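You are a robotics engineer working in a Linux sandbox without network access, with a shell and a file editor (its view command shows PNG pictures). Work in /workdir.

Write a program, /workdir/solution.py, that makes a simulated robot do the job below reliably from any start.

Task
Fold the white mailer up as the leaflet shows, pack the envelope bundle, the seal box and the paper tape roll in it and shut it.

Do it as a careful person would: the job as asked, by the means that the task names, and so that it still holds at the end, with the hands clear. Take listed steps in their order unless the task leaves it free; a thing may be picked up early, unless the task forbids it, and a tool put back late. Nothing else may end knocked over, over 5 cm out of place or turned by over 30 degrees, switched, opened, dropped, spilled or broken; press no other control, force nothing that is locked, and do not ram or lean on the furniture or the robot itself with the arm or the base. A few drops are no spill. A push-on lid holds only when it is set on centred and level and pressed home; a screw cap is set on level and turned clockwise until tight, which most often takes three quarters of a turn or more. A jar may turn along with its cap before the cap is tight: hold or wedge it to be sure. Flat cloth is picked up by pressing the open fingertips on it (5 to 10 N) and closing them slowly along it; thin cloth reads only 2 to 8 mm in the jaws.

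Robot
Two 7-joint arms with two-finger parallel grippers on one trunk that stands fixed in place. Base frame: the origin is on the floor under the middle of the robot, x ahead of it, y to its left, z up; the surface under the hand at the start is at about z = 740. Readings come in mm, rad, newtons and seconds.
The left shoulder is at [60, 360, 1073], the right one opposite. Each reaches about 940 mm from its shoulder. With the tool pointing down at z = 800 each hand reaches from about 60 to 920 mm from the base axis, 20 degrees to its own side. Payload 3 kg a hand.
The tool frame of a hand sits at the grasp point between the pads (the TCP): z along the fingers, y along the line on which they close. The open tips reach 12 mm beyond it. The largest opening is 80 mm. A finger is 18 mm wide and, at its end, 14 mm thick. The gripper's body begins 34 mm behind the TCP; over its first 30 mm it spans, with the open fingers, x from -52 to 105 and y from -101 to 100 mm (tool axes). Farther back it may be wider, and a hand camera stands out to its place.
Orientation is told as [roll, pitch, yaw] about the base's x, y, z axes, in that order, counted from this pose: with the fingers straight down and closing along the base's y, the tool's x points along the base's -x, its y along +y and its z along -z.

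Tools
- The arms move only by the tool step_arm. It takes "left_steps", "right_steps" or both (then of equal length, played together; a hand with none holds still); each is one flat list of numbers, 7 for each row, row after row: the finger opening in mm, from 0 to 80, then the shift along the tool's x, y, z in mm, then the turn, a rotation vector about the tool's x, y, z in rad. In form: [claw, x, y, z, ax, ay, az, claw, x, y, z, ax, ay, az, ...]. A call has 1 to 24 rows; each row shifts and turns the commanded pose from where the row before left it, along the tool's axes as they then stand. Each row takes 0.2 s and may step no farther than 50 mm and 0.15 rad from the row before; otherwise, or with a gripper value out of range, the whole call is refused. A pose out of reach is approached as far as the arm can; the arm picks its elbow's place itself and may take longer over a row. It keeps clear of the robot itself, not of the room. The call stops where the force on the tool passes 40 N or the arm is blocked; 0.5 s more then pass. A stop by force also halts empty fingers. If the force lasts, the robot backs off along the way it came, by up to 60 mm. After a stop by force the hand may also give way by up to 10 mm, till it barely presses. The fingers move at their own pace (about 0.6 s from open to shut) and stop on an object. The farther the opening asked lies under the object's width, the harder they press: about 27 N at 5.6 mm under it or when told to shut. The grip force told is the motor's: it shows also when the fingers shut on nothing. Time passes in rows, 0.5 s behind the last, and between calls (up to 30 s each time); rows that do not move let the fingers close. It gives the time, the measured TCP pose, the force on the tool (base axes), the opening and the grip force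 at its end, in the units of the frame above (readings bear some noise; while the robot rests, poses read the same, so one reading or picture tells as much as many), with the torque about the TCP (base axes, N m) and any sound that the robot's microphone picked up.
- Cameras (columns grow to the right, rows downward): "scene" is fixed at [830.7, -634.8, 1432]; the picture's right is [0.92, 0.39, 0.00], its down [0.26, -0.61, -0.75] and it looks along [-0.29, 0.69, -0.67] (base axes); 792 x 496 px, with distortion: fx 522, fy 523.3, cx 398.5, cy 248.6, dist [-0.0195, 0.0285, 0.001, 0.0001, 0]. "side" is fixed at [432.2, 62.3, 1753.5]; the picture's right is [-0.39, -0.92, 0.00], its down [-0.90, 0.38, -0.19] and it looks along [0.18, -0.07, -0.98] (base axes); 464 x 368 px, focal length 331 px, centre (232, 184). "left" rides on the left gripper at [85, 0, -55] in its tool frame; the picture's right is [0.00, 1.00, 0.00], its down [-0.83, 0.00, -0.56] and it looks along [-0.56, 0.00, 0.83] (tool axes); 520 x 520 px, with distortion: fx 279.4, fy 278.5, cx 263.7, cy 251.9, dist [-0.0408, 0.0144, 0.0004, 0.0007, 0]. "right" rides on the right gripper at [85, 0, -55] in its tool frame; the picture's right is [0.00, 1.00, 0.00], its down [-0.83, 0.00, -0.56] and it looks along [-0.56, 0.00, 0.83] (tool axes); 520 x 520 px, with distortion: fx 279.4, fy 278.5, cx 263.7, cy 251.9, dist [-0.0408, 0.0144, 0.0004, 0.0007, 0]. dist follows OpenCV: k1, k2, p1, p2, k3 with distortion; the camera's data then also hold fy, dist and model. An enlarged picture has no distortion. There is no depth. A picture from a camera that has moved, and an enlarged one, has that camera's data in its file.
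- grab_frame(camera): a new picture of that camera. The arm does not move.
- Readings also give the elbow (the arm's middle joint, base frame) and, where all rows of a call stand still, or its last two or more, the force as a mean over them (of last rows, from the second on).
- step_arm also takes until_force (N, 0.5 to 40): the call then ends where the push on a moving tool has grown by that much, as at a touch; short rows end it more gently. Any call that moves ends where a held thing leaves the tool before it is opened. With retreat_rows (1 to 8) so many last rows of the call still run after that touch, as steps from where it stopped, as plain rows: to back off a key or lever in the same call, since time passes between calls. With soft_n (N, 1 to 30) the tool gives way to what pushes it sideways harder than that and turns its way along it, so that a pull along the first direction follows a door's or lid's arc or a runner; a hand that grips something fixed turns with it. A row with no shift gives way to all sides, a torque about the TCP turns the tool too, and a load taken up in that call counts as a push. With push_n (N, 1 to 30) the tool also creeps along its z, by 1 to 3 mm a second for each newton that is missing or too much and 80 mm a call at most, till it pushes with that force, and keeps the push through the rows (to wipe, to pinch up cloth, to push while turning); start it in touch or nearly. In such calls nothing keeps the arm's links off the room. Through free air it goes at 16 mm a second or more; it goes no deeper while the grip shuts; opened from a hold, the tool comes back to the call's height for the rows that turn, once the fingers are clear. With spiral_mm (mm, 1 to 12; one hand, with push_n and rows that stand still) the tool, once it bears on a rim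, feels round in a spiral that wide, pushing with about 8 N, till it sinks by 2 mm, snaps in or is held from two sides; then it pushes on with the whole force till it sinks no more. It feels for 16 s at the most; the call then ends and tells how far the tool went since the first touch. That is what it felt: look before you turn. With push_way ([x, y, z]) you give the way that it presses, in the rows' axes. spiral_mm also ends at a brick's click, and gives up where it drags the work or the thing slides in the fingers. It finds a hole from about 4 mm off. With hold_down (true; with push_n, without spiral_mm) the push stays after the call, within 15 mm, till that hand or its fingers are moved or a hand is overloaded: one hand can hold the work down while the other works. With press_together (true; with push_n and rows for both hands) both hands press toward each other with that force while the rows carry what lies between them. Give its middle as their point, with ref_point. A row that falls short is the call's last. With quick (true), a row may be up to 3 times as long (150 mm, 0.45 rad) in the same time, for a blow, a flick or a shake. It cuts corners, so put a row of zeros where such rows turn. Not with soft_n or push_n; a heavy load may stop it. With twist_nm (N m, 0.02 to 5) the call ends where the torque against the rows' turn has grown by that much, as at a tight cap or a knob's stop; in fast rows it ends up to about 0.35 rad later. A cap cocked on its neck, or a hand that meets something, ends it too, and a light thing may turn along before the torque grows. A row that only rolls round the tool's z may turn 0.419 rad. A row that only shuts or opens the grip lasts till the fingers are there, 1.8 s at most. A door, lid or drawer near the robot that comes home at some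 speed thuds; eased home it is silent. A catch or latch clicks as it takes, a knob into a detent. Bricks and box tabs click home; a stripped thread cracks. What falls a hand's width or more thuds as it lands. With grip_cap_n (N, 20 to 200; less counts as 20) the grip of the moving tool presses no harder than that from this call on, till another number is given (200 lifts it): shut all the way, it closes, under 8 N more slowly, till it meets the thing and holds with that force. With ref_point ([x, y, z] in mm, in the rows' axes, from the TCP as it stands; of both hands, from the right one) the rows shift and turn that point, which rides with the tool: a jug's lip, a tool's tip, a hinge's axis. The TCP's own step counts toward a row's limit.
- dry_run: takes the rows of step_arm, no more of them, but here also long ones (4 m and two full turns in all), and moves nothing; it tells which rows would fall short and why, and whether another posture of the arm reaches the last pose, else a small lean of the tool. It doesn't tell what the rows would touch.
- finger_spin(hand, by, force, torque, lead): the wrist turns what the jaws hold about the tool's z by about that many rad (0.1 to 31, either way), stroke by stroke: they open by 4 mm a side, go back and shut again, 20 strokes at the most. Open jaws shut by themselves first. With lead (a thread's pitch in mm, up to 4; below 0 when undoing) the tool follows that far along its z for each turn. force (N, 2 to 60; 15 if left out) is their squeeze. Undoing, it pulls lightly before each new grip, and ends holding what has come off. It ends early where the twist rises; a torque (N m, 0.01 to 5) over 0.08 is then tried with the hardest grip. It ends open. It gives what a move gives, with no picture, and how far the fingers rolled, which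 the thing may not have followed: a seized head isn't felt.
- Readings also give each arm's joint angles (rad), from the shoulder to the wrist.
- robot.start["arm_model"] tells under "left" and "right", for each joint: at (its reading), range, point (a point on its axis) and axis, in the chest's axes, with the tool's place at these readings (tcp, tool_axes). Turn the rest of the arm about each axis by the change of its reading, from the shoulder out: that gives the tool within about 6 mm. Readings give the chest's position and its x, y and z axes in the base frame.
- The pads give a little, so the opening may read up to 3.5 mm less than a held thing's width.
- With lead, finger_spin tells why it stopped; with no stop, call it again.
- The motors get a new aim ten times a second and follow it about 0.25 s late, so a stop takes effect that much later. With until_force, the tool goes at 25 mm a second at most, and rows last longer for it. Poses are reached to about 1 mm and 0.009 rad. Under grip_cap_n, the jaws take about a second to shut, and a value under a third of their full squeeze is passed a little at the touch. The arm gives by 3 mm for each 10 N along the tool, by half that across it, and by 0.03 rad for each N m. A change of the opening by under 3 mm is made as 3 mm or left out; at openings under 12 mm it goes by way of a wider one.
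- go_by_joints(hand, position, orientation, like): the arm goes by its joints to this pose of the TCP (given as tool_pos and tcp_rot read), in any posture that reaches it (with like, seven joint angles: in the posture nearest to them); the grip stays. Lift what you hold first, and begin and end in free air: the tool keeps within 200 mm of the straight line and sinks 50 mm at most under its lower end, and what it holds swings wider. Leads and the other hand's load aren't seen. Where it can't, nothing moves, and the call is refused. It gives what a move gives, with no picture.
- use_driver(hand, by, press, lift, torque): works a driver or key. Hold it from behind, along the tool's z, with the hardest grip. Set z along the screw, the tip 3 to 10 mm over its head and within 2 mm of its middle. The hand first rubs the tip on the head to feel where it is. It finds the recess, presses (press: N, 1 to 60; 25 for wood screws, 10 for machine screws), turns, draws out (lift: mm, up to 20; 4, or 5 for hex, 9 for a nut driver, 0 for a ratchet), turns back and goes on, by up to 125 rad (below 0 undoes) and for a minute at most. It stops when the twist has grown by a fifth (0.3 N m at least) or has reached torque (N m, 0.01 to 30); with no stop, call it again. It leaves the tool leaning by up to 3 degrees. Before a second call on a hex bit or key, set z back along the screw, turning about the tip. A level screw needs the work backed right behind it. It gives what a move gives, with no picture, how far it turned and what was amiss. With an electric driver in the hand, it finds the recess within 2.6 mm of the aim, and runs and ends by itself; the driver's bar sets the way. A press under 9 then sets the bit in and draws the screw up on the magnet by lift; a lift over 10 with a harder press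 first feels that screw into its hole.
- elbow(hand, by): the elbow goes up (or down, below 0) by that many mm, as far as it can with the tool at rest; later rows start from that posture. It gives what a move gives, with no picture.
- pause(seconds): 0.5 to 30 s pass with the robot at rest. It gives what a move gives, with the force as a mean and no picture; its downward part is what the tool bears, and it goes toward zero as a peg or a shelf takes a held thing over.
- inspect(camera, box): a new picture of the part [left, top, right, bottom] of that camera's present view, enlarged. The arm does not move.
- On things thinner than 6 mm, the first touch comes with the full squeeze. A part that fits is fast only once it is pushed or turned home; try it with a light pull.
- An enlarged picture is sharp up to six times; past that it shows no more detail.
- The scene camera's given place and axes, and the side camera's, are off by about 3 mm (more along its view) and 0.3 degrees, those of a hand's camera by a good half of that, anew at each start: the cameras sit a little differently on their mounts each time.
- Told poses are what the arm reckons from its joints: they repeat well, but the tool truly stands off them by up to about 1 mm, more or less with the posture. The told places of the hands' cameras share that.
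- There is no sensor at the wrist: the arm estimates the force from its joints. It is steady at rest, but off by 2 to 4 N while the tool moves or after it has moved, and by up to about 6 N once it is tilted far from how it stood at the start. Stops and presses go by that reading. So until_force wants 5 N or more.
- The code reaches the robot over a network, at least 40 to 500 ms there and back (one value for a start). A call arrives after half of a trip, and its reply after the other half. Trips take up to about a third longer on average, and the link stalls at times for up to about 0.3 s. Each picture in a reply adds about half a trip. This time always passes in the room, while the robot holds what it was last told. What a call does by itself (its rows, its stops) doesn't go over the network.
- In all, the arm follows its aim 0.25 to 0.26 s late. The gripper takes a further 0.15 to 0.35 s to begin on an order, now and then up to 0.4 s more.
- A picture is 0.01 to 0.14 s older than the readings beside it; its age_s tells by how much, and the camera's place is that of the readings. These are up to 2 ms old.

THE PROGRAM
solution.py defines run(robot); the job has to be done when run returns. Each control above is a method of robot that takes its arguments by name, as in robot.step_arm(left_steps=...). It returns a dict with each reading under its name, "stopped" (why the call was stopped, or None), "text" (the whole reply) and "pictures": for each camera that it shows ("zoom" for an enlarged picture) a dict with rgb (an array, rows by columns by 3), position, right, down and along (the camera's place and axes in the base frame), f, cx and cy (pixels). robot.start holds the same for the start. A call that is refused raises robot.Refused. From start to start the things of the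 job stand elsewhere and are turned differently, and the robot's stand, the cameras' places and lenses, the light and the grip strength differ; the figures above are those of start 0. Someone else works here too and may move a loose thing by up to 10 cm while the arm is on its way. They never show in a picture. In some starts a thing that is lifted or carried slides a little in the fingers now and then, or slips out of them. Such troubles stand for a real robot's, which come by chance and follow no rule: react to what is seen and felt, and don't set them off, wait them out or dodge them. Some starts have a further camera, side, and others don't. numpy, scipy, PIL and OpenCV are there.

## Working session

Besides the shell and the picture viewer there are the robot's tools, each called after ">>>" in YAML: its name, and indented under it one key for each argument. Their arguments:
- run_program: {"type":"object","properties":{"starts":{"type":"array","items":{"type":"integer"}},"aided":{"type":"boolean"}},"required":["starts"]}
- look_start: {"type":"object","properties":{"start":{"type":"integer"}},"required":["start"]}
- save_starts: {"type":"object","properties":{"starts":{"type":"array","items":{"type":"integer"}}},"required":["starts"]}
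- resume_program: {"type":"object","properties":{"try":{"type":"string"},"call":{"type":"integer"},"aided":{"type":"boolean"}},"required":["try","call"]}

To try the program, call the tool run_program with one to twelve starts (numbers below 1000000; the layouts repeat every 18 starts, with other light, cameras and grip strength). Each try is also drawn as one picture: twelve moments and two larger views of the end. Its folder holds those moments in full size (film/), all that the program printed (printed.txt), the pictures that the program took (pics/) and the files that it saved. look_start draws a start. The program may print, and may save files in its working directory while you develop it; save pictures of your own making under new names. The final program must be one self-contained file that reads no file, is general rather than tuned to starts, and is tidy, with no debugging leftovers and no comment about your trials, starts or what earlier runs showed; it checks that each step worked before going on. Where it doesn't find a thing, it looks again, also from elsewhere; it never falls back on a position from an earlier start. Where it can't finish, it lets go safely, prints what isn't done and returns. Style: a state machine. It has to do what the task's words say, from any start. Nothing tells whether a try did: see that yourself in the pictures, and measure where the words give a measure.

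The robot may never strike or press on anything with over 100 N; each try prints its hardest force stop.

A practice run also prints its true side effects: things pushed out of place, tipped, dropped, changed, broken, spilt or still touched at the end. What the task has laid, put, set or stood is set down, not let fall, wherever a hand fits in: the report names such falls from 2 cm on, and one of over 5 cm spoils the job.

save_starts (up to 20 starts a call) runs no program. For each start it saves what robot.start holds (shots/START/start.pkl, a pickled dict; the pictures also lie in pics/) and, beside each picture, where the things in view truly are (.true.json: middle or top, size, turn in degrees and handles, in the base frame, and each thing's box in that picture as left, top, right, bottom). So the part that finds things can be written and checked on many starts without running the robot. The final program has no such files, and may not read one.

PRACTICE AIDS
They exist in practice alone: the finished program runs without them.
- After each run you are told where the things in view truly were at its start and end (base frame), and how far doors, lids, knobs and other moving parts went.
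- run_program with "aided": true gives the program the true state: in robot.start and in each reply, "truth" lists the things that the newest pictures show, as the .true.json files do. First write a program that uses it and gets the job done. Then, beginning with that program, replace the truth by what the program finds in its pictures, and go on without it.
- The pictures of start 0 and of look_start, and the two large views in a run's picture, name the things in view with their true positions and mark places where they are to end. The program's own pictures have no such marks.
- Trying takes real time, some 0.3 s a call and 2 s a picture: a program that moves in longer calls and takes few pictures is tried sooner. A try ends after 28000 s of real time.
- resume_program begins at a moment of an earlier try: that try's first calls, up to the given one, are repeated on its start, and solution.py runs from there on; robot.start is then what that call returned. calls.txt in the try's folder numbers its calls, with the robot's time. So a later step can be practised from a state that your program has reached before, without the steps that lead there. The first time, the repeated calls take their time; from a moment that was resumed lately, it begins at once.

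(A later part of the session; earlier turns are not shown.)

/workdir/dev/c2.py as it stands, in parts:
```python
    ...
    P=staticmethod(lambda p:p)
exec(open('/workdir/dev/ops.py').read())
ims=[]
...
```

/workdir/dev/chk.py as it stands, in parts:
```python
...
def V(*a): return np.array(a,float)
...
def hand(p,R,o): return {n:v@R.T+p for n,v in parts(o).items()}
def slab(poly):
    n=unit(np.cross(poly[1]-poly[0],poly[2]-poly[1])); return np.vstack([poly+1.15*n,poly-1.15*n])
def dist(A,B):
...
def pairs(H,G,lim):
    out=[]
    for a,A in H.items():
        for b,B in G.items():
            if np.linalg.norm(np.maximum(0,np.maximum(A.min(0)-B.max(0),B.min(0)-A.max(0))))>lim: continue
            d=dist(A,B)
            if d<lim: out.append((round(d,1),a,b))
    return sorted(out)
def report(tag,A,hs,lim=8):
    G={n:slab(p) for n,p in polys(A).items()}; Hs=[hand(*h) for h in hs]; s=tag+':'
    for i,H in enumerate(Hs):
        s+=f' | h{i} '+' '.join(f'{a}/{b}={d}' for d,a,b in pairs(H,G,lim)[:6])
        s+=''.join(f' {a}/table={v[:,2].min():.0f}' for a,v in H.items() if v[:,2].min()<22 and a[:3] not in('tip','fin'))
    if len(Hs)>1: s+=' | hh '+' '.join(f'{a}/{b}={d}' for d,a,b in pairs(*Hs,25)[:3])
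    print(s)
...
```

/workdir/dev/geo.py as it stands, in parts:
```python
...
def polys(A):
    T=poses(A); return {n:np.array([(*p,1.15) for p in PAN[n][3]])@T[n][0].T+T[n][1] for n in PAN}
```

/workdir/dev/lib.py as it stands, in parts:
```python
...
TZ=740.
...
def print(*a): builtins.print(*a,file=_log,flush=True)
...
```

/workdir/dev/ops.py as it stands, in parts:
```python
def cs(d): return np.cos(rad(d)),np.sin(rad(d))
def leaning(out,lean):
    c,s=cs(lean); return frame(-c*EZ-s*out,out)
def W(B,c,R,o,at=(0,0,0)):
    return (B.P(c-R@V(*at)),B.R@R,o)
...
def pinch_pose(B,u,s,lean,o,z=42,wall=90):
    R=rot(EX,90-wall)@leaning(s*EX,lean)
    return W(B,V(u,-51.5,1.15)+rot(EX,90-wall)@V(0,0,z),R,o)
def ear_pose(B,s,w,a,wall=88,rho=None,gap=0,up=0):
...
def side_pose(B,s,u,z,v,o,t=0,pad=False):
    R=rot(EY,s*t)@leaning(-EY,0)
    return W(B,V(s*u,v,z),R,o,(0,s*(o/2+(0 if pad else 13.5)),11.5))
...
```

View /workdir/pics/map.png

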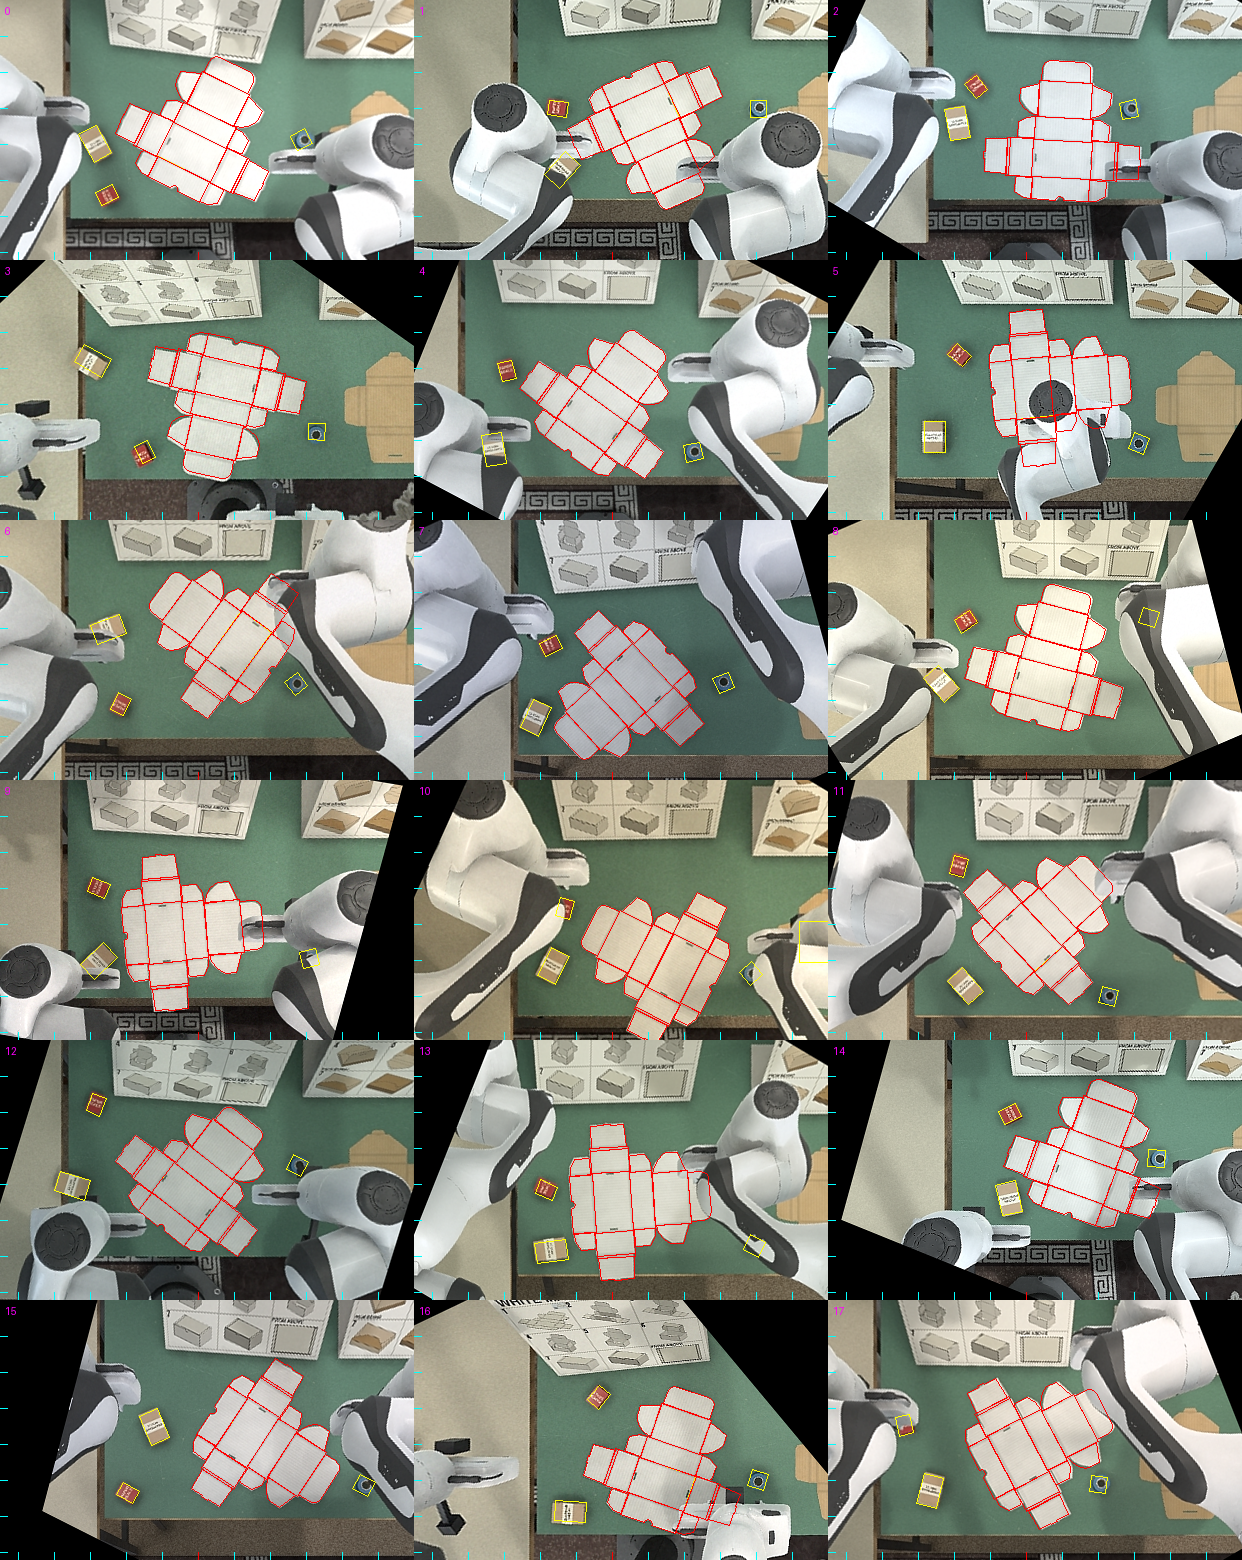

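```bash
cd /workdir/dev; cat > c3.py <<'E'
from chk import *
rad=np.radians; deg=np.degrees; TZ=0
class B:
    R=np.eye(3)
    P=staticmethod(lambda p:p)
exec(open('/workdir/dev/ops.py').read())
Hh=pinch_pose(B,-55,-1,18,2.3,wall=89)
for bw,l in ((85.5,7),(90,0)):
  for a in (-25,-15,0,20,40,60,90,95,120,145,160):
    K=ear_pose(B,1,1,a,wall=bw); A={'fw':89,'bw':bw,'l':l,'rbe':a,'rfe':90}
    report(f'{bw} {a} {K[0].round()}',A,[K,Hh],6)
E
python3 c3.py; cat ../runs/021*/log.txt | cut -c1-190 | head -30; cat e11.py
```

```text
85.5 -25 [163.  80.  54.]: | h0 body/l=0.0 body/rlw=0.0 fin+/rbe=0.0 fin+/rlw=0.0 tip+/rbe=0.0 cam/table=19 | h1 fin+/fw=0.0 fin-/fw=0.0 tip+/fw=0.0 tip-/fw=0.0 body/l=4.8 body/llw=4.9 | hh 
85.5 -15 [165.  74.  54.]: | h0 body/l=0.0 body/rlw=0.0 fin+/rbe=0.0 fin+/rlw=0.0 tip+/rbe=0.0 cam/table=19 | h1 fin+/fw=0.0 fin-/fw=0.0 tip+/fw=0.0 tip-/fw=0.0 body/l=4.8 body/llw=4.9 | hh 
85.5 0 [166.  66.  54.]: | h0 body/l=0.0 body/rlw=0.0 fin+/rbe=0.0 fin+/rlw=0.0 tip+/rbe=0.0 cam/table=19 | h1 fin+/fw=0.0 fin-/fw=0.0 tip+/fw=0.0 tip-/fw=0.0 body/l=4.8 body/llw=4.9 | hh 
85.5 20 [166.  54.  53.]: | h0 fin+/rbe=0.0 tip+/rbe=0.0 cam/table=21 | h1 fin+/fw=0.0 fin-/fw=0.0 tip+/fw=0.0 tip-/fw=0.0 body/l=4.8 body/llw=4.9 | hh 
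85.5 40 [162.  43.  51.]: | h0 fin+/rbe=0.0 tip+/rbe=0.0 | h1 fin+/fw=0.0 fin-/fw=0.0 tip+/fw=0.0 tip-/fw=0.0 body/l=4.8 body/llw=4.9 | hh 
85.5 60 [154.  32.  48.]: | h0 fin+/rbe=0.0 tip+/rbe=0.0 | h1 fin+/fw=0.0 fin-/fw=0.0 tip+/fw=0.0 tip-/fw=0.0 body/l=4.8 body/llw=4.9 | hh 
85.5 90 [135.  23.  46.]: | h0 fin+/rbe=0.0 tip+/rbe=0.0 box/rlw=1.6 | h1 fin+/fw=0.0 fin-/fw=0.0 tip+/fw=0.0 tip-/fw=0.0 body/l=4.8 body/llw=4.9 | hh 
85.5 95 [133.  23.  46.]: | h0 fin+/rbe=0.0 tip+/rbe=0.0 box/rlw=2.1 | h1 fin+/fw=0.0 fin-/fw=0.0 tip+/fw=0.0 tip-/fw=0.0 body/l=4.8 body/llw=4.9 | hh 
85.5 120 [124.  23.  46.]: | h0 tip+/rbe=0.0 box/rlw=1.8 fin+/rbe=3.1 | h1 fin+/fw=0.0 fin-/fw=0.0 tip+/fw=0.0 tip-/fw=0.0 body/l=4.8 body/llw=4.9 | hh 
85.5 145 [115.  28.  46.]: | h0 box/rlw=0.0 tip+/rbe=0.0 | h1 fin+/fw=0.0 fin-/fw=0.0 tip+/fw=0.0 tip-/fw=0.0 body/l=4.8 body/llw=4.9 | hh 
85.5 160 [110.  33.  46.]: | h0 box/rlw=0.0 tip+/rbe=0.0 | h1 fin+/fw=0.0 fin-/fw=0.0 tip+/fw=0.0 tip-/fw=0.0 body/l=4.8 body/llw=4.9 | hh 
90 -25 [163.  76.  54.]: | h0 body/l=0.0 body/rlw=0.0 fin+/rbe=0.0 fin+/rlw=0.0 tip+/rbe=0.0 cam/table=19 | h1 fin+/fw=0.0 fin-/fw=0.0 tip+/fw=0.0 tip-/fw=0.0 body/l=2.1 body/llw=2.1 | hh 
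90 -15 [165.  71.  54.]: | h0 body/l=0.0 body/rlw=0.0 fin+/rbe=0.0 fin+/rlw=0.0 tip+/rbe=0.0 cam/table=19 | h1 fin+/fw=0.0 fin-/fw=0.0 tip+/fw=0.0 tip-/fw=0.0 body/l=2.1 body/llw=2.1 | hh 
90 0 [166.  62.  54.]: | h0 body/l=0.0 body/rlw=0.0 fin+/rbe=0.0 fin+/rlw=0.0 tip+/rbe=0.0 cam/table=19 | h1 fin+/fw=0.0 fin-/fw=0.0 tip+/fw=0.0 tip-/fw=0.0 body/l=2.1 body/llw=2.1 | hh 
90 20 [166.  50.  53.]: | h0 fin+/rbe=0.0 tip+/rbe=0.0 cam/table=21 | h1 fin+/fw=0.0 fin-/fw=0.0 tip+/fw=0.0 tip-/fw=0.0 body/l=2.1 body/llw=2.1 | hh 
90 40 [162.  39.  51.]: | h0 fin+/rbe=0.0 tip+/rbe=0.0 | h1 fin+/fw=0.0 fin-/fw=0.0 tip+/fw=0.0 tip-/fw=0.0 body/l=2.1 body/llw=2.1 | hh 
90 60 [154.  28.  48.]: | h0 fin+/rbe=0.0 tip+/rbe=0.0 | h1 fin+/fw=0.0 fin-/fw=0.0 tip+/fw=0.0 tip-/fw=0.0 body/l=2.1 body/llw=2.1 | hh 
90 90 [135.  19.  46.]: | h0 fin+/rbe=0.0 tip+/rbe=0.0 box/rlw=2.6 | h1 fin+/fw=0.0 fin-/fw=0.0 tip+/fw=0.0 tip-/fw=0.0 body/l=2.1 body/llw=2.1 | hh 
90 95 [133.  19.  46.]: | h0 fin+/rbe=0.0 tip+/rbe=0.0 box/rlw=3.0 | h1 fin+/fw=0.0 fin-/fw=0.0 tip+/fw=0.0 tip-/fw=0.0 body/l=2.1 body/llw=2.1 | hh 
90 120 [124.  19.  46.]: | h0 tip+/rbe=0.0 box/rlw=2.7 fin+/rbe=3.4 | h1 fin+/fw=0.0 fin-/fw=0.0 tip+/fw=0.0 tip-/fw=0.0 body/l=2.1 body/llw=2.1 | hh 
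90 145 [115.  24.  46.]: | h0 box/rlw=0.0 tip+/rbe=0.0 | h1 fin+/fw=0.0 fin-/fw=0.0 tip+/fw=0.0 tip-/fw=0.0 body/l=2.1 body/llw=2.1 | hh 
90 160 [110.  29.  46.]: | h0 box/rlw=0.0 tip+/rbe=0.0 | h1 fin+/fw=0.0 fin-/fw=0.0 tip+/fw=0.0 tip-/fw=0.0 body/l=2.1 body/llw=2.1 | hh 
   T: ([645.0, -19.0, 741.0], -175.0, 0) {}
 -1.1, 0.8]
right_mean force: [-0.18, -1.05, 0.93]
right_wrist_torque: [0.05, 0.07, 0.15]
right_opening: 30.0
right_finger_force: 0.0
right_joint angles: [0.037, 0.668, 0.047, 1.948, -0.065, 0.527, -1.527]
right_elbow: [319.9, -346.0, 1270.0]
left joints allow a turn about the tool's z of: [3.142, -3.316]
chest position: [-0.4, 0.1, 1073.0]
chest axes: [[1.0, 0.0, 0.0004], [0.0, 1.0, -0.0001], [-0.0004, 0.0001, 1.0]]
   T: ([646.0, -20.0, 741.0], -175.0, 0) {}
  STOP stopped in row 1 (right hand): the force on the tool changed by as much as was asked; the commanded pose now lies on the row's line, as far along as the tool got
[6] t8.8 in r p[ 669.5 -297.5  753.1] err[ 0.6 -5.5  0.5] rerr[ 0.   0.  -0.1] F[  0.2 -10.2   1.9] o30.1
[7] t11.8 up r p[ 666.1 -261.8  866.2] err[ 0.  -2.2  0.5] rerr[ 0.1 -0.1 -0. ] F[-0.3 -4.   0.3] o30.0
   T: ([646.0, -20.0, 741.0], -175.0, 0) {'bw': 13.8, 'l': 21.9, 'tf': 7.3}
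   T: ([646.0, -20.0, 741.0], -175.0, 0) {'l': 3.9}
  STOP stopped in row 2 (left hand): the force on the tool passed its limit at 40 N (the readings are from after the stop); the commanded pose is now the measured one
st position: [-0.0, 0.0, 1073.0]
chest axes: [[1.0, 0.0, 0.0001], [0.0, 1.0, 0.0], [-0.0001, 0.0, 1.0]]
stops so far: 1, the hardest at 40 N
stopped in row 2 (left hand): the force on the tool passed its limit at 40 N (the readings are from after the stop); the commanded pose is now the measured one
   T: ([646.0, -20.0, 742.0], -175.0, 0) {'l': 3.9}
[12] t21.7 held l p[608.5 111.1 771.5] err[-0.  -0.2  0. ] rerr[-0.   0.1  0.1] F[-0.9 -1.9  1.5] o20.2
[12] t21.7 held r p[649.6 -45.4 756.7] err[0. 0. 0.] rerr[0. 0. 0.] F[-5.  -1.9 16.3] o80.0
  STOP stopped in row 1 (left hand): the force on the tool changed by as much as was asked; the commanded pose now lies on the row's line, as far along as the tool got
[15] t26.0 in l p[600.9  96.5 752.5] err[ 0.8  5.1 -0.2] rerr[0.1 0.1 0.2] F[-2.7  6.5  3.9] o6.3
[16] t29.0 up l p[601.3  89.2 781.1] err[ 0.5  6.  -0.5] rerr[0.2 0.  0.2] F[-2.2 12.5  0.6] o6.5
   T: ([648.0, -24.0, 741.0], -174.0, 0) {'fw': 25.9, 'l': 4.1}
   T: ([648.0, -23.0, 741.0], -174.0, 0) {'fw': 6.3, 'l': 4.1}
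def run(robot):
    b=Bot(robot); B=tbox(b.truth())
    F,K=('left','right') if B.R[1,1]<0 else ('right','left'); near=EX*np.sign(-B.R[0,0])
    travel(b,{F:press_pose(B,(0,-10),-EY,0),K:W(B,V(0,280,20),leaning(EY,0),30,LEAD)})
    print(hold(b,F,16)['text'][-420:]); b.truth(look(b,B.P(0,100,30),w=220))
    nick(b,K,B,V(0,0,0),EY,51.5,271,6,32,30)
    print(release(b,F)['text'][-300:]); travel(b,{F:W(B,V(25,-124,20),leaning(-EY,0),20,LEAD)},z=40); B=tbox(b.truth())
    travel(b,{K:press_pose(B,(0,32),EY,12)},z=70); hold(b,K,17); b.show('held')
    side=near*36
    nick(b,F,B,side,-EY,51.5,115,9,32,6)
    B=tbox(b.truth())
    b.mv(F,swing(B,side,-EY,51.5,63.5,10,0,6,10,5),step=4); b.show('in',[F])
    for a0,a1 in ((10,50),(50,95),(95,135),(135,146)):
        b.mv(F,*[swing(B,side,-EY,51.5,63.5,a,np.interp(a,(40,90,130),(0,22,33)),6,11,np.interp(a,(10,55),(5,0))) for a in np.linspace(a0,a1,10)]); b.show(f'a{a1}'); b.truth()
    look(b,B.P(0,0,50),w=150); b.call('pause',seconds=12)
    b.mv(F,*[swing(B,side,-EY,51.5,63.5,a,np.interp(a,(40,90,130),(0,22,33)),6) for a in np.linspace(140,65,8)]); b.truth()
    release(b,K); travel(b,{K:W(B,near*30+V(0,285,20),leaning(EY,0),6,LEAD)},z=100); B=tbox(b.truth())
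    travel(b,{F:press_pose(B,near*180,near,18,70)},z=100); hold(b,F,18); b.show('held'); b.truth()
```

```bash
cd /workdir/dev; cat > c4.py <<'E'
from chk import *
from scipy.optimize import brentq
rad=np.radians; deg=np.degrees; TZ=0
class B:
    R=np.eye(3)
    P=staticmethod(lambda p:p)
exec(open('/workdir/dev/ops.py').read())
Hh=pinch_pose(B,-55,-1,18,2.3,wall=89)
def pose(u,v,z,psi,L,o=80):
    R=leaning(V(cs(psi)[1],-cs(psi)[0],0),L)
    return W(B,V(u,v,z),R,o,(0,o/2+6.75,11.5))
def ear_angle(K,A,n,lo=-60):
    H=hand(*K); last=None
    for a in np.arange(178,lo,-1.):
        G=slab(polys({**A,n:a})[n])
        if min(dist(H[k],G) for k in('tip+','fin+'))<.05: return a
import sys
T=[(123,84,33,60,38),(120,70,33,58,38),(118,57,33,50,38),(116,44,33,35,37),(110,30,34,18,36),(99,19,35,5,35),(84,13,36,0,34),(68,16,37,0,33),(58,25,37,0,33),(52,34,37,0,33)]
for bw,l in ((85.5,7),(90,0)):
  for t in T:
    K=pose(*t); A={'fw':89,'bw':bw,'l':l,'rfe':93}
    a=ear_angle(K,A,'rbe'); A['rbe']=(a or 0)+3
    report(f'{bw} {t} a={a}',A,[K],8)
E
python3 c4.py
```

```text
85.5 (123, 84, 33, 60, 38) a=-27.0: | h0 tip+/rbe=1.2 body/rlw=5.3 fin+/rbe=6.5 cam/table=15
85.5 (120, 70, 33, 58, 38) a=-2.0: | h0 fin+/rbe=1.6 tip+/rbe=2.0 cam/table=15
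85.5 (118, 57, 33, 50, 38) a=19.0: | h0 fin+/rbe=1.4 tip+/rbe=3.8 cam/table=15
85.5 (116, 44, 33, 35, 37) a=38.0: | h0 fin+/rbe=1.6 tip+/rbe=4.1 cam/table=17
85.5 (110, 30, 34, 18, 36) a=56.0: | h0 body/rfe=0.6 fin+/rbe=1.5 tip+/rbe=2.4 cam/table=20
85.5 (99, 19, 35, 5, 35) a=75.0: | h0 body/rfe=2.3 tip+/rbe=2.3 fin+/rbe=2.8 fin+/rfe=7.9
85.5 (84, 13, 36, 0, 34) a=96.0: | h0 fin+/rfe=0.0 tip+/rfe=0.2 tip+/rbe=1.6 body/rfe=2.1 fin+/rbe=6.0
85.5 (68, 16, 37, 0, 33) a=122.0: | h0 tip+/rbe=1.4 fin+/rfe=3.5 tip+/rfe=3.9 body/rfe=5.3
85.5 (58, 25, 37, 0, 33) a=144.0: | h0 tip+/rbe=1.8
85.5 (52, 34, 37, 0, 33) a=161.0: | h0 tip+/rbe=1.9 brk/rfe=5.7 brk/fw=6.2 box/rlw=7.3
90 (123, 84, 33, 60, 38) a=-35.0: | h0 tip+/rbe=0.9 body/rlw=3.8 fin+/rbe=7.3 cam/table=15
90 (120, 70, 33, 58, 38) a=-7.0: | h0 fin+/rbe=1.4 tip+/rbe=1.6 body/rlw=7.3 cam/table=15
90 (118, 57, 33, 50, 38) a=15.0: | h0 fin+/rbe=1.3 tip+/rbe=3.3 cam/table=15
90 (116, 44, 33, 35, 37) a=35.0: | h0 fin+/rbe=1.6 tip+/rbe=3.7 cam/table=17
90 (110, 30, 34, 18, 36) a=54.0: | h0 body/rfe=0.6 fin+/rbe=1.5 tip+/rbe=2.0 cam/table=20
90 (99, 19, 35, 5, 35) a=74.0: | h0 tip+/rbe=1.8 body/rfe=2.3 fin+/rbe=3.0 fin+/rfe=7.9
90 (84, 13, 36, 0, 34) a=97.0: | h0 fin+/rfe=0.0 tip+/rfe=0.2 tip+/rbe=1.6 body/rfe=2.1 fin+/rbe=6.9
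90 (68, 16, 37, 0, 33) a=125.0: | h0 tip+/rbe=1.4 fin+/rfe=3.5 tip+/rfe=3.9 body/rfe=5.3
90 (58, 25, 37, 0, 33) a=148.0: | h0 tip+/rbe=1.5
90 (52, 34, 37, 0, 33) a=165.0: | h0 tip+/rbe=1.4 box/rlw=4.6 brk/rfe=5.7 brk/fw=6.2
```

```bash
cd /workdir/dev; python3 - <<'E'
s=open('c4.py').read()
s=s[:s.index('import sys\nT=')]
open('c4.py','w').write(s+'''
TF=[(112,-82,36,0,0),(113,-62,36,0,0),(112,-46,36,0,0),(108,-33,36,0,0),(99,-24,36,0,0),(86,-20,36,0,0),(72,-20,36,0,0),(61,-24,36,0,0),(53,-28,36,0,0),(49,-31,36,0,0)]
TB=[(123,84,36,60,35),(120,70,36,58,35),(118,57,37,50,35),(116,44,37,35,35),(110,31,38,18,34),(99,22,39,5,32),(84,18,39,0,31),(68,19,39,0,30),(58,25,39,0,30),(54,28,39,0,30)]
for bw,l in ((85.5,7),(90,0)):
 for n,T in (('rfe',TF),('rbe',TB)):
  if n=='rfe' and l==0: continue
  for t in T:
    K=pose(*t); A={'fw':89,'bw':bw,'l':l,'rfe':90}
    a=ear_angle(K,A,n); A[n]=(a or 0)+3
    report(f'{bw} {t} a={a}',A,[K],8)
''')
E
python3 c4.py
```

```text
85.5 (112, -82, 36, 0, 0) a=-27.0: | h0 tip+/rfe=1.9 fin+/rfe=5.3
85.5 (113, -62, 36, 0, 0) a=3.0: | h0 fin+/rfe=1.1 tip+/rfe=2.2
85.5 (112, -46, 36, 0, 0) a=36.0: | h0 fin+/rfe=1.1 tip+/rfe=2.8
85.5 (108, -33, 36, 0, 0) a=55.0: | h0 tip+/rfe=1.9 fin+/rfe=2.1
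85.5 (99, -24, 36, 0, 0) a=73.0: | h0 fin+/rfe=1.3 tip+/rfe=1.8
85.5 (86, -20, 36, 0, 0) a=103.0: | h0 fin+/rfe=0.7 tip+/rfe=4.6
85.5 (72, -20, 36, 0, 0) a=127.0: | h0 fin+/rfe=1.0 tip+/rfe=2.5
85.5 (61, -24, 36, 0, 0) a=145.0: | h0 fin+/rfe=1.4 tip+/rfe=1.5
85.5 (53, -28, 36, 0, 0) a=157.0: | h0 tip+/rfe=1.5 fin+/rfe=2.6
85.5 (49, -31, 36, 0, 0) a=163.0: | h0 tip+/rfe=1.5 fin+/rfe=3.1
85.5 (123, 84, 36, 60, 35) a=-27.0: | h0 body/rlw=0.8 tip+/rbe=1.2
85.5 (120, 70, 36, 58, 35) a=-2.0: | h0 tip+/rbe=2.0 fin+/rbe=3.3 body/rlw=4.4
85.5 (118, 57, 37, 50, 35) a=17.0: | h0 tip+/rbe=2.0 fin+/rbe=2.3
85.5 (116, 44, 37, 35, 35) a=36.0: | h0 fin+/rbe=2.4 tip+/rbe=2.4
85.5 (110, 31, 38, 18, 34) a=55.0: | h0 tip+/rbe=1.9 fin+/rbe=2.9 body/rfe=6.5
85.5 (99, 22, 39, 5, 32) a=74.0: | h0 tip+/rbe=1.7 fin+/rbe=3.8
85.5 (84, 18, 39, 0, 31) a=97.0: | h0 tip+/rbe=1.3 fin+/rbe=6.2 fin+/rfe=6.6 tip+/rfe=6.6
85.5 (68, 19, 39, 0, 30) a=125.0: | h0 tip+/rbe=1.4
85.5 (58, 25, 39, 0, 30) a=144.0: | h0 tip+/rbe=1.7
85.5 (54, 28, 39, 0, 30) a=151.0: | h0 tip+/rbe=1.6
90 (123, 84, 36, 60, 35) a=-35.0: | h0 body/rlw=0.0 tip+/rbe=0.9
90 (120, 70, 36, 58, 35) a=-7.0: | h0 tip+/rbe=1.6 body/rlw=2.8 fin+/rbe=3.2
90 (118, 57, 37, 50, 35) a=13.0: | h0 tip+/rbe=1.8 fin+/rbe=2.3 body/rlw=6.8
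90 (116, 44, 37, 35, 35) a=33.0: | h0 tip+/rbe=2.1 fin+/rbe=2.4
90 (110, 31, 38, 18, 34) a=54.0: | h0 tip+/rbe=2.3 fin+/rbe=3.5 body/rfe=6.5
90 (99, 22, 39, 5, 32) a=74.0: | h0 tip+/rbe=2.0 fin+/rbe=4.8
90 (84, 18, 39, 0, 31) a=98.0: | h0 tip+/rbe=1.2 fin+/rbe=6.4 fin+/rfe=6.6 tip+/rfe=6.6
90 (68, 19, 39, 0, 30) a=129.0: | h0 tip+/rbe=1.5
90 (58, 25, 39, 0, 30) a=148.0: | h0 tip+/rbe=1.3
90 (54, 28, 39, 0, 30) a=156.0: | h0 tip+/rbe=1.8 box/rlw=6.6
```

```bash
cd /workdir; cat dev/e12.py dev/e13.py; cat runs/022*/log.txt runs/023*/log.txt | cut -c1-170 | grep -v '^\[.* l p' | head -50
```

```text
def run(robot):
    b=Bot(robot); B=Box((648,-24),-174)
    F,K=('left','right') if B.R[1,1]<0 else ('right','left'); near=EX*np.sign(-B.R[0,0])
    side=near*30; b.truth(look(b,B.P(0,100,30),w=220))
    b.mv(K,W(B,side+V(0,282,1),leaning(EY,0),6,LEAD))
    b.mv(K,swing(B,side,EY,51.5,219.5,2.7,0,6,9.5,5),step=4); b.show('in',[K]); b.truth()
    for a0,a1 in ((3,25),(25,55),(55,92)):
        b.mv(K,*[swing(B,side,EY,51.5,219.5,a,np.interp(a,(25,70),(0,38)),6,10,np.interp(a,(3,25,60),(5,4,2))) for a in np.linspace(a0,a1,12)]); b.show(f'a{a1}'); b.truth()
    look(b,B.P(0,50,100),w=220)
    b.mv(K,swing(B,side,EY,51.5,63.1,92,38,6),step=12); b.show('slid'); b.truth()
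    for a0,a1 in ((92,135),(135,146),(146,155)):
        b.mv(K,*[swing(B,side,EY,51.5,63.1,a,np.interp(a,(92,130),(38,28)),6) for a in np.linspace(a0,a1,8)]); b.show(f'a{a1}'); b.truth()
    look(b,B.P(0,0,50),w=170); b.call('pause',seconds=12); b.truth()
    b.mv(K,*[swing(B,side,EY,51.5,63.1,a,np.interp(a,(92,130),(38,28)),6) for a in np.linspace(150,92,8)],W(B,side+V(0,110,55),leaning(EY,38),6,LEAD)); b.truth()
    release(b,F); b.truth(look(b,B.P(0,0,80),w=220))
def run(robot):
    b=Bot(robot); B=Box((649,-23),-174)
    F,K=('left','right') if B.R[1,1]<0 else ('right','left'); near=EX*np.sign(-B.R[0,0])
    side=near*30; b.truth(b.call('grab_frame',camera='side'))
    tip=lambda a:swing(B,side,EY,51.5,219.5,a,38,6,10,2)
    b.mv(K,*[tip(a) for a in np.linspace(92,135,10)]); b.show('135'); b.truth()
    b.call('pause',seconds=3)
    b.mv(K,*[tip(a) for a in np.linspace(130,62,10)]); b.truth()
    b.mv(K,W(B,side+V(0,150,58),leaning(EY,38),6,LEAD)); b.truth()
    b.mv(K,W(B,side+V(0,85,55),leaning(EY,38),6,LEAD),step=15); b.show('85'); b.truth()
    b.mv(K,swing(B,side,EY,51.5,63.1,92,38,6),step=8); b.show('92'); b.truth()
    for a0,a1 in ((92,135),(135,146),(146,155)):
        b.mv(K,*[swing(B,side,EY,51.5,63.1,a,np.interp(a,(92,130),(38,28)),6) for a in np.linspace(a0,a1,8)]); b.show(f'a{a1}'); b.truth()
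    look(b,B.P(0,0,50),w=170); b.call('pause',seconds=12); b.truth()
    b.mv(K,*[swing(B,side,EY,51.5,63.1,a,np.interp(a,(92,130),(38,28)),6) for a in np.linspace(150,92,8)],W(B,side+V(0,130,55),leaning(EY,38),6,LEAD)); b.truth()
    release(b,F); b.truth(b.call('grab_frame',camera='side')); b.truth(look(b,B.P(0,0,80),w=220))
   T: ([648.0, -24.0, 742.0], -174.0, 0) {'l': 4.1, 'rfe': -9.1}
[4] t69.8 in r p[ 648.3 -303.4  752.4] err[ 1.4 -3.   0.3] rerr[-0.3 -0.3 -0.3] F[ 1.7 -6.9  1.6] o6.5
   T: ([649.0, -23.0, 742.0], -174.0, 0) {'l': 4.1, 'rfe': -9.1}
[5] t72.8 a25 r p[ 645.  -281.7  832.8] err[0.  0.3 0.1] rerr[-0.3 -0.3 -0.1] F[ 0.8 -2.3 -1. ] o6.3
   T: ([649.0, -23.0, 742.0], -174.0, 1) {'l': 18.3, 'rfe': -9.1, 'row': 0.6, 'tf': 4.0}
[6] t75.8 a55 r p[ 638.4 -211.2  915.1] err[ 0.8  0.7 -0.8] rerr[-0.7 -0.2  0. ] F[-1.  -3.3 -1.7] o6.3
   T: ([649.0, -23.0, 742.0], -174.0, 0) {'bw': 37.4, 'fw': 85.8, 'l': 22.0, 'rfe': -9.1, 'riw': 0.6, 'tf': 4.9}
[7] t78.9 a92 r p[624.8 -85.2 950.5] err[ 0.4  1.2 -1.6] rerr[-0.3 -0.  -0.1] F[-0.8 -4.5 -1. ] o6.3
   T: ([649.0, -23.0, 742.0], -174.0, 0) {'bw': 76.6, 'fw': 85.8, 'l': 20.6, 'rfe': -9.1, 'riw': 0.6, 'tf': 4.7}
[9] t82.3 slid r p[626.  -92.5 797.9] err[ 1.  -0.7  1.1] rerr[-0.3 -0.1 -0. ] F[-2.1 -5.8 10. ] o6.5
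   T: ([649.0, -23.0, 741.0], -174.0, 0) {'bw': 17.3, 'fw': 85.8, 'llw': -2.0, 'l': 137.4, 'rfe': -9.1, 'rlw': -0.7, 'tf': 1.0}
[10] t84.5 a135 r p[624.1 -55.  793.3] err[2.9 0.8 8.6] rerr[-0.6 -0.4 -0.2] F[-4.1 -3.8 22.8] o6.5
   T: ([649.0, -23.0, 741.0], -174.0, 0) {'bw': 60.9, 'fw': 39.3, 'llw': -11.3, 'l': 140.5, 'rfe': -4.4, 'rlw': -6.8, 'tf': -19.2}
[11] t86.7 a146 r p[624.1 -46.6 786.5] err[3.6 2.7 9.3] rerr[-0.3 -0.5 -0.1] F[-0.2  1.  22.7] o6.3
   T: ([649.0, -23.0, 741.0], -174.0, 0) {'bw': 67.0, 'fw': 36.4, 'llw': -16.3, 'l': 142.5, 'rfe': -3.9, 'rlw': -12.1, 'tf': -35.5}
[12] t88.9 a155 r p[623.8 -40.3 780.4] err[ 3.7  4.8 10.3] rerr[-0.1 -0.6 -0. ] F[-1.6  4.4 25. ] o6.5
   T: ([649.0, -23.0, 741.0], -174.0, 0) {'bw': 71.8, 'fw': 36.4, 'llw': -19.3, 'l': 143.3, 'rfe': -3.8, 'rlw': -15.0, 'tf': -46.9}
   T: ([649.0, -23.0, 741.0], -174.0, 0) {'bw': 69.8, 'fw': 39.1, 'llw': -23.1, 'l': 144.8, 'rfe': -4.2, 'rlw': -19.6, 'tf': -46.4}
   T: ([649.0, -28.0, 742.0], -175.0, 0) {'bw': 14.5, 'llw': -9.8, 'l': 88.0, 'rfe': -6.5, 'rlw': -7.8, 'tf': -24.7}
   T: ([648.0, -26.0, 742.0], -175.0, 0) {'bw': 14.8, 'llw': -9.8, 'l': 87.5, 'rfe': -6.5, 'rlw': -7.8, 'tf': -24.7}
   T: ([649.0, -23.0, 742.0], -174.0, 0) {'bw': 76.6, 'fw': 85.8, 'l': 20.6, 'rfe': -9.1, 'riw': 0.6, 'tf': 4.7}
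[2] t81.6 135 r p[612.   53.2 892.5] err[ 1.2 -0.5  0.3] rerr[ 0.1  0.  -0.1] F[-0.6 -3.5  0.6] o6.5
   T: ([649.0, -23.0, 742.0], -174.0, 0) {'bw': 121.9, 'fw': 85.8, 'l': 18.0, 'rfe': -9.1, 'tf': 3.2}
   T: ([649.0, -23.0, 742.0], -174.0, 0) {'bw': 65.2, 'fw': 85.8, 'l': 9.3, 'rfe': -9.1, 'tf': 1.5}
   T: ([649.0, -23.0, 742.0], -174.0, 0) {'bw': 65.2, 'l': 9.3, 'rfe': -9.1, 'tf': 1.5}
[6] t91.1 85 r p[ 629.8 -125.3  798.1] err[ 0.3 -0.5 -0.4] rerr[ 0.1  0.  -0.1] F[-0.2 -3.  -1.8] o6.3
   T: ([649.0, -23.0, 742.0], -174.0, 0) {'bw': 69.7, 'l': 9.3, 'rfe': -9.1, 'tf': 1.4}
[7] t92.7 92 r p[626.5 -91.1 796.7] err[ 0.5 -0.3 -0.1] rerr[ 0.1 -0.1 -0.1] F[-1.2 -4.6 -1.3] o6.3
   T: ([649.0, -23.0, 742.0], -174.0, 0) {'bw': 91.4, 'fw': 85.8, 'l': 8.9, 'rfe': -9.1}
[8] t94.9 a135 r p[623.4 -55.9 785.1] err[ 1.2 -1.1  0.4] rerr[ 0.1  0.1 -0.3] F[-1.8 -5.6  1.8] o6.3
   T: ([649.0, -23.0, 742.0], -174.0, 0) {'bw': 134.6, 'fw': 85.8, 'l': 9.0, 'rfe': -9.1}
[9] t97.1 a146 r p[623.1 -51.5 780.9] err[ 1.6 -3.2  3.7] rerr[ 0.3  0.1 -0.1] F[-3.9 -9.1  9.8] o6.3
   T: ([649.0, -23.0, 741.0], -174.0, 0) {'bw': 140.9, 'fw': 85.8, 'lbe': -7.1, 'l': 9.0, 'rbe': -7.1, 'rfe': -9.1}
[10] t99.3 a155 r p[622.9 -47.9 777.1] err[ 1.8 -3.8  7. ] rerr[ 0.1 -0.1 -0.1] F[ -4.8 -11.8  15. ] o6.3
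   T: ([649.0, -22.0, 741.0], -174.0, 0) {'bw': 146.3, 'fw': 83.3, 'lbe': -20.1, 'l': 6.3, 'rbe': -20.1, 'rfe': -9.1}
   T: ([649.0, -22.0, 741.0], -174.0, 0) {'bw': 149.5, 'fw': 76.4, 'lbe': -33.1, 'l': 3.8, 'rbe': -33.1, 'rfe': -9.1}
   T: ([649.0, -22.0, 742.0], -174.0, 0) {'bw': 90.1, 'lbe': -15.8, 'l': 7.4, 'rbe': -15.8, 'rfe': -9.1, 'tf': 1.4}
  STOP stopped in row 2 (left hand): the force on the tool passed its limit at 40 N (the readings are from after the stop); the commanded pose is now the measured one
   T: ([649.0, -21.0, 741.0], -174.0, 0) {'bw': 89.9, 'lbe': -15.8, 'l': 7.4, 'rbe': -15.8, 'rfe': -9.1, 'tf': 1.4}
   T: ([649.0, -21.0, 742.0], -174.0, 0) {'bw': 89.9, 'lbe': -15.8, 'l': 7.4, 'rbe': -15.8, 'rfe': -9.1, 'tf': 1.4}
```

```bash
cd /workdir/dev; cat > c5.py <<'E'
from chk import *
rad=np.radians; deg=np.degrees; TZ=0
class B:
    R=np.eye(3)
    P=staticmethod(lambda p:p)
exec(open('/workdir/dev/ops.py').read())
for (u,lean,z,v) in ((55,18,42,-12),(52,22,46,-9),(54,22,46,-9)):
    Hh=pinch_pose(B,-u,-1,lean,2.3,z=z,wall=89)
    S=lambda u,z,o=0,t=0,pad=False:side_pose(B,1,u,z,v,o,t,pad)
    ar=lambda a:S(np.interp(a,(90,180),(84,77))+np.interp(a,(90,180),(53,50))*cs(a)[0],65+np.interp(a,(90,180),(53,50))*cs(a)[1],80,np.interp(a,(110,170),(0,15)))
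    def fin(a,o=None,r=37):
        u,z=76.5+r*cs(a)[0]-1.15*abs(cs(a)[1]),64.15+r*cs(a)[1]+1.15*abs(cs(a)[0]); t=np.interp(a,(180,235),(15,0))
        return S(u,z,o or (85.2-u)/cs(t)[0],t,True)
    A={'fw':89,'bw':85,'l':8,'rbe':88,'rfe':88,'lbe':90,'lfe':90,'low':90,'lwt':90,'liw':90}
    print(u,lean,z,v); report('H',A,[Hh],8)
    for n,K in [(a,ar(a)) for a in (90,120,150,165)]+[(a,fin(a)) for a in (180,210,235,270)]:
        H1,H2=hand(*K),hand(*Hh); G={n:slab(p) for n,p in polys(A).items() if n in('l','rlw','tf','fw','bw')}
        print('  ',n,K[0].round(),pairs(H1,H2,25)[:3],pairs(H1,G,10)[:3])
E
python3 c5.py
```

```text
55 18 42 -12
H: | h0 fin+/fw=0.0 fin-/fw=0.0 tip+/fw=0.0 tip-/fw=0.0 fin+/liw=2.4 fin+/lwt=3.1
   90 [138. -12. 130.] [] []
   120 [110. -12. 119.] [] []
   150 [ 90. -12.  93.] [] []
   165 [ 84. -12.  77.] [(23.6, 'body', 'box')] []
   180 [ 65. -12.  70.] [(7.3, 'body', 'box')] []
   210 [ 66. -12.  56.] [(0.3, 'body', 'box'), (18.6, 'body', 'body')] []
   235 [ 70. -12.  46.] [(0.0, 'body', 'box'), (15.6, 'body', 'body'), (23.7, 'body', 'fin+')] []
   270 [ 80. -12.  39.] [(0.0, 'body', 'box')] []
52 22 46 -9
H: | h0 fin+/fw=0.0 fin-/fw=0.0 tip+/fw=0.0 tip-/fw=0.0 body/l=4.5 body/llw=4.7
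   90 [138.  -9. 130.] [] []
   120 [110.  -9. 119.] [] []
   150 [90. -9. 93.] [] [(8.2, 'box', 'rlw')]
   165 [84. -9. 77.] [(24.9, 'body', 'box')] [(8.2, 'box', 'rlw')]
   180 [65. -9. 70.] [(10.0, 'body', 'box')] [(8.0, 'box', 'l'), (8.0, 'box', 'rlw')]
   210 [66. -9. 56.] [(3.3, 'body', 'box'), (18.7, 'body', 'body')] [(8.8, 'box', 'l'), (8.8, 'box', 'rlw')]
   235 [70. -9. 46.] [(0.0, 'body', 'box'), (15.3, 'body', 'body'), (21.3, 'body', 'fin+')] [(9.3, 'box', 'l'), (9.3, 'box', 'rlw')]
   270 [80. -9. 39.] [(0.9, 'body', 'box')] [(9.7, 'box', 'l'), (9.7, 'box', 'rlw')]
54 22 46 -9
H: | h0 fin+/fw=0.0 fin-/fw=0.0 tip+/fw=0.0 tip-/fw=0.0 fin+/liw=3.0 fin+/lwt=3.6
   90 [138.  -9. 130.] [] []
   120 [110.  -9. 119.] [] []
   150 [90. -9. 93.] [] [(8.2, 'box', 'rlw')]
   165 [84. -9. 77.] [] [(8.2, 'box', 'rlw')]
   180 [65. -9. 70.] [(11.2, 'body', 'box')] [(8.0, 'box', 'l'), (8.0, 'box', 'rlw')]
   210 [66. -9. 56.] [(3.9, 'body', 'box'), (20.6, 'body', 'body')] [(8.8, 'box', 'l'), (8.8, 'box', 'rlw')]
   235 [70. -9. 46.] [(0.0, 'body', 'box'), (17.3, 'body', 'body'), (23.2, 'body', 'fin+')] [(9.3, 'box', 'l'), (9.3, 'box', 'rlw')]
   270 [80. -9. 39.] [(2.7, 'body', 'box')] [(9.7, 'box', 'l'), (9.7, 'box', 'rlw')]
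```

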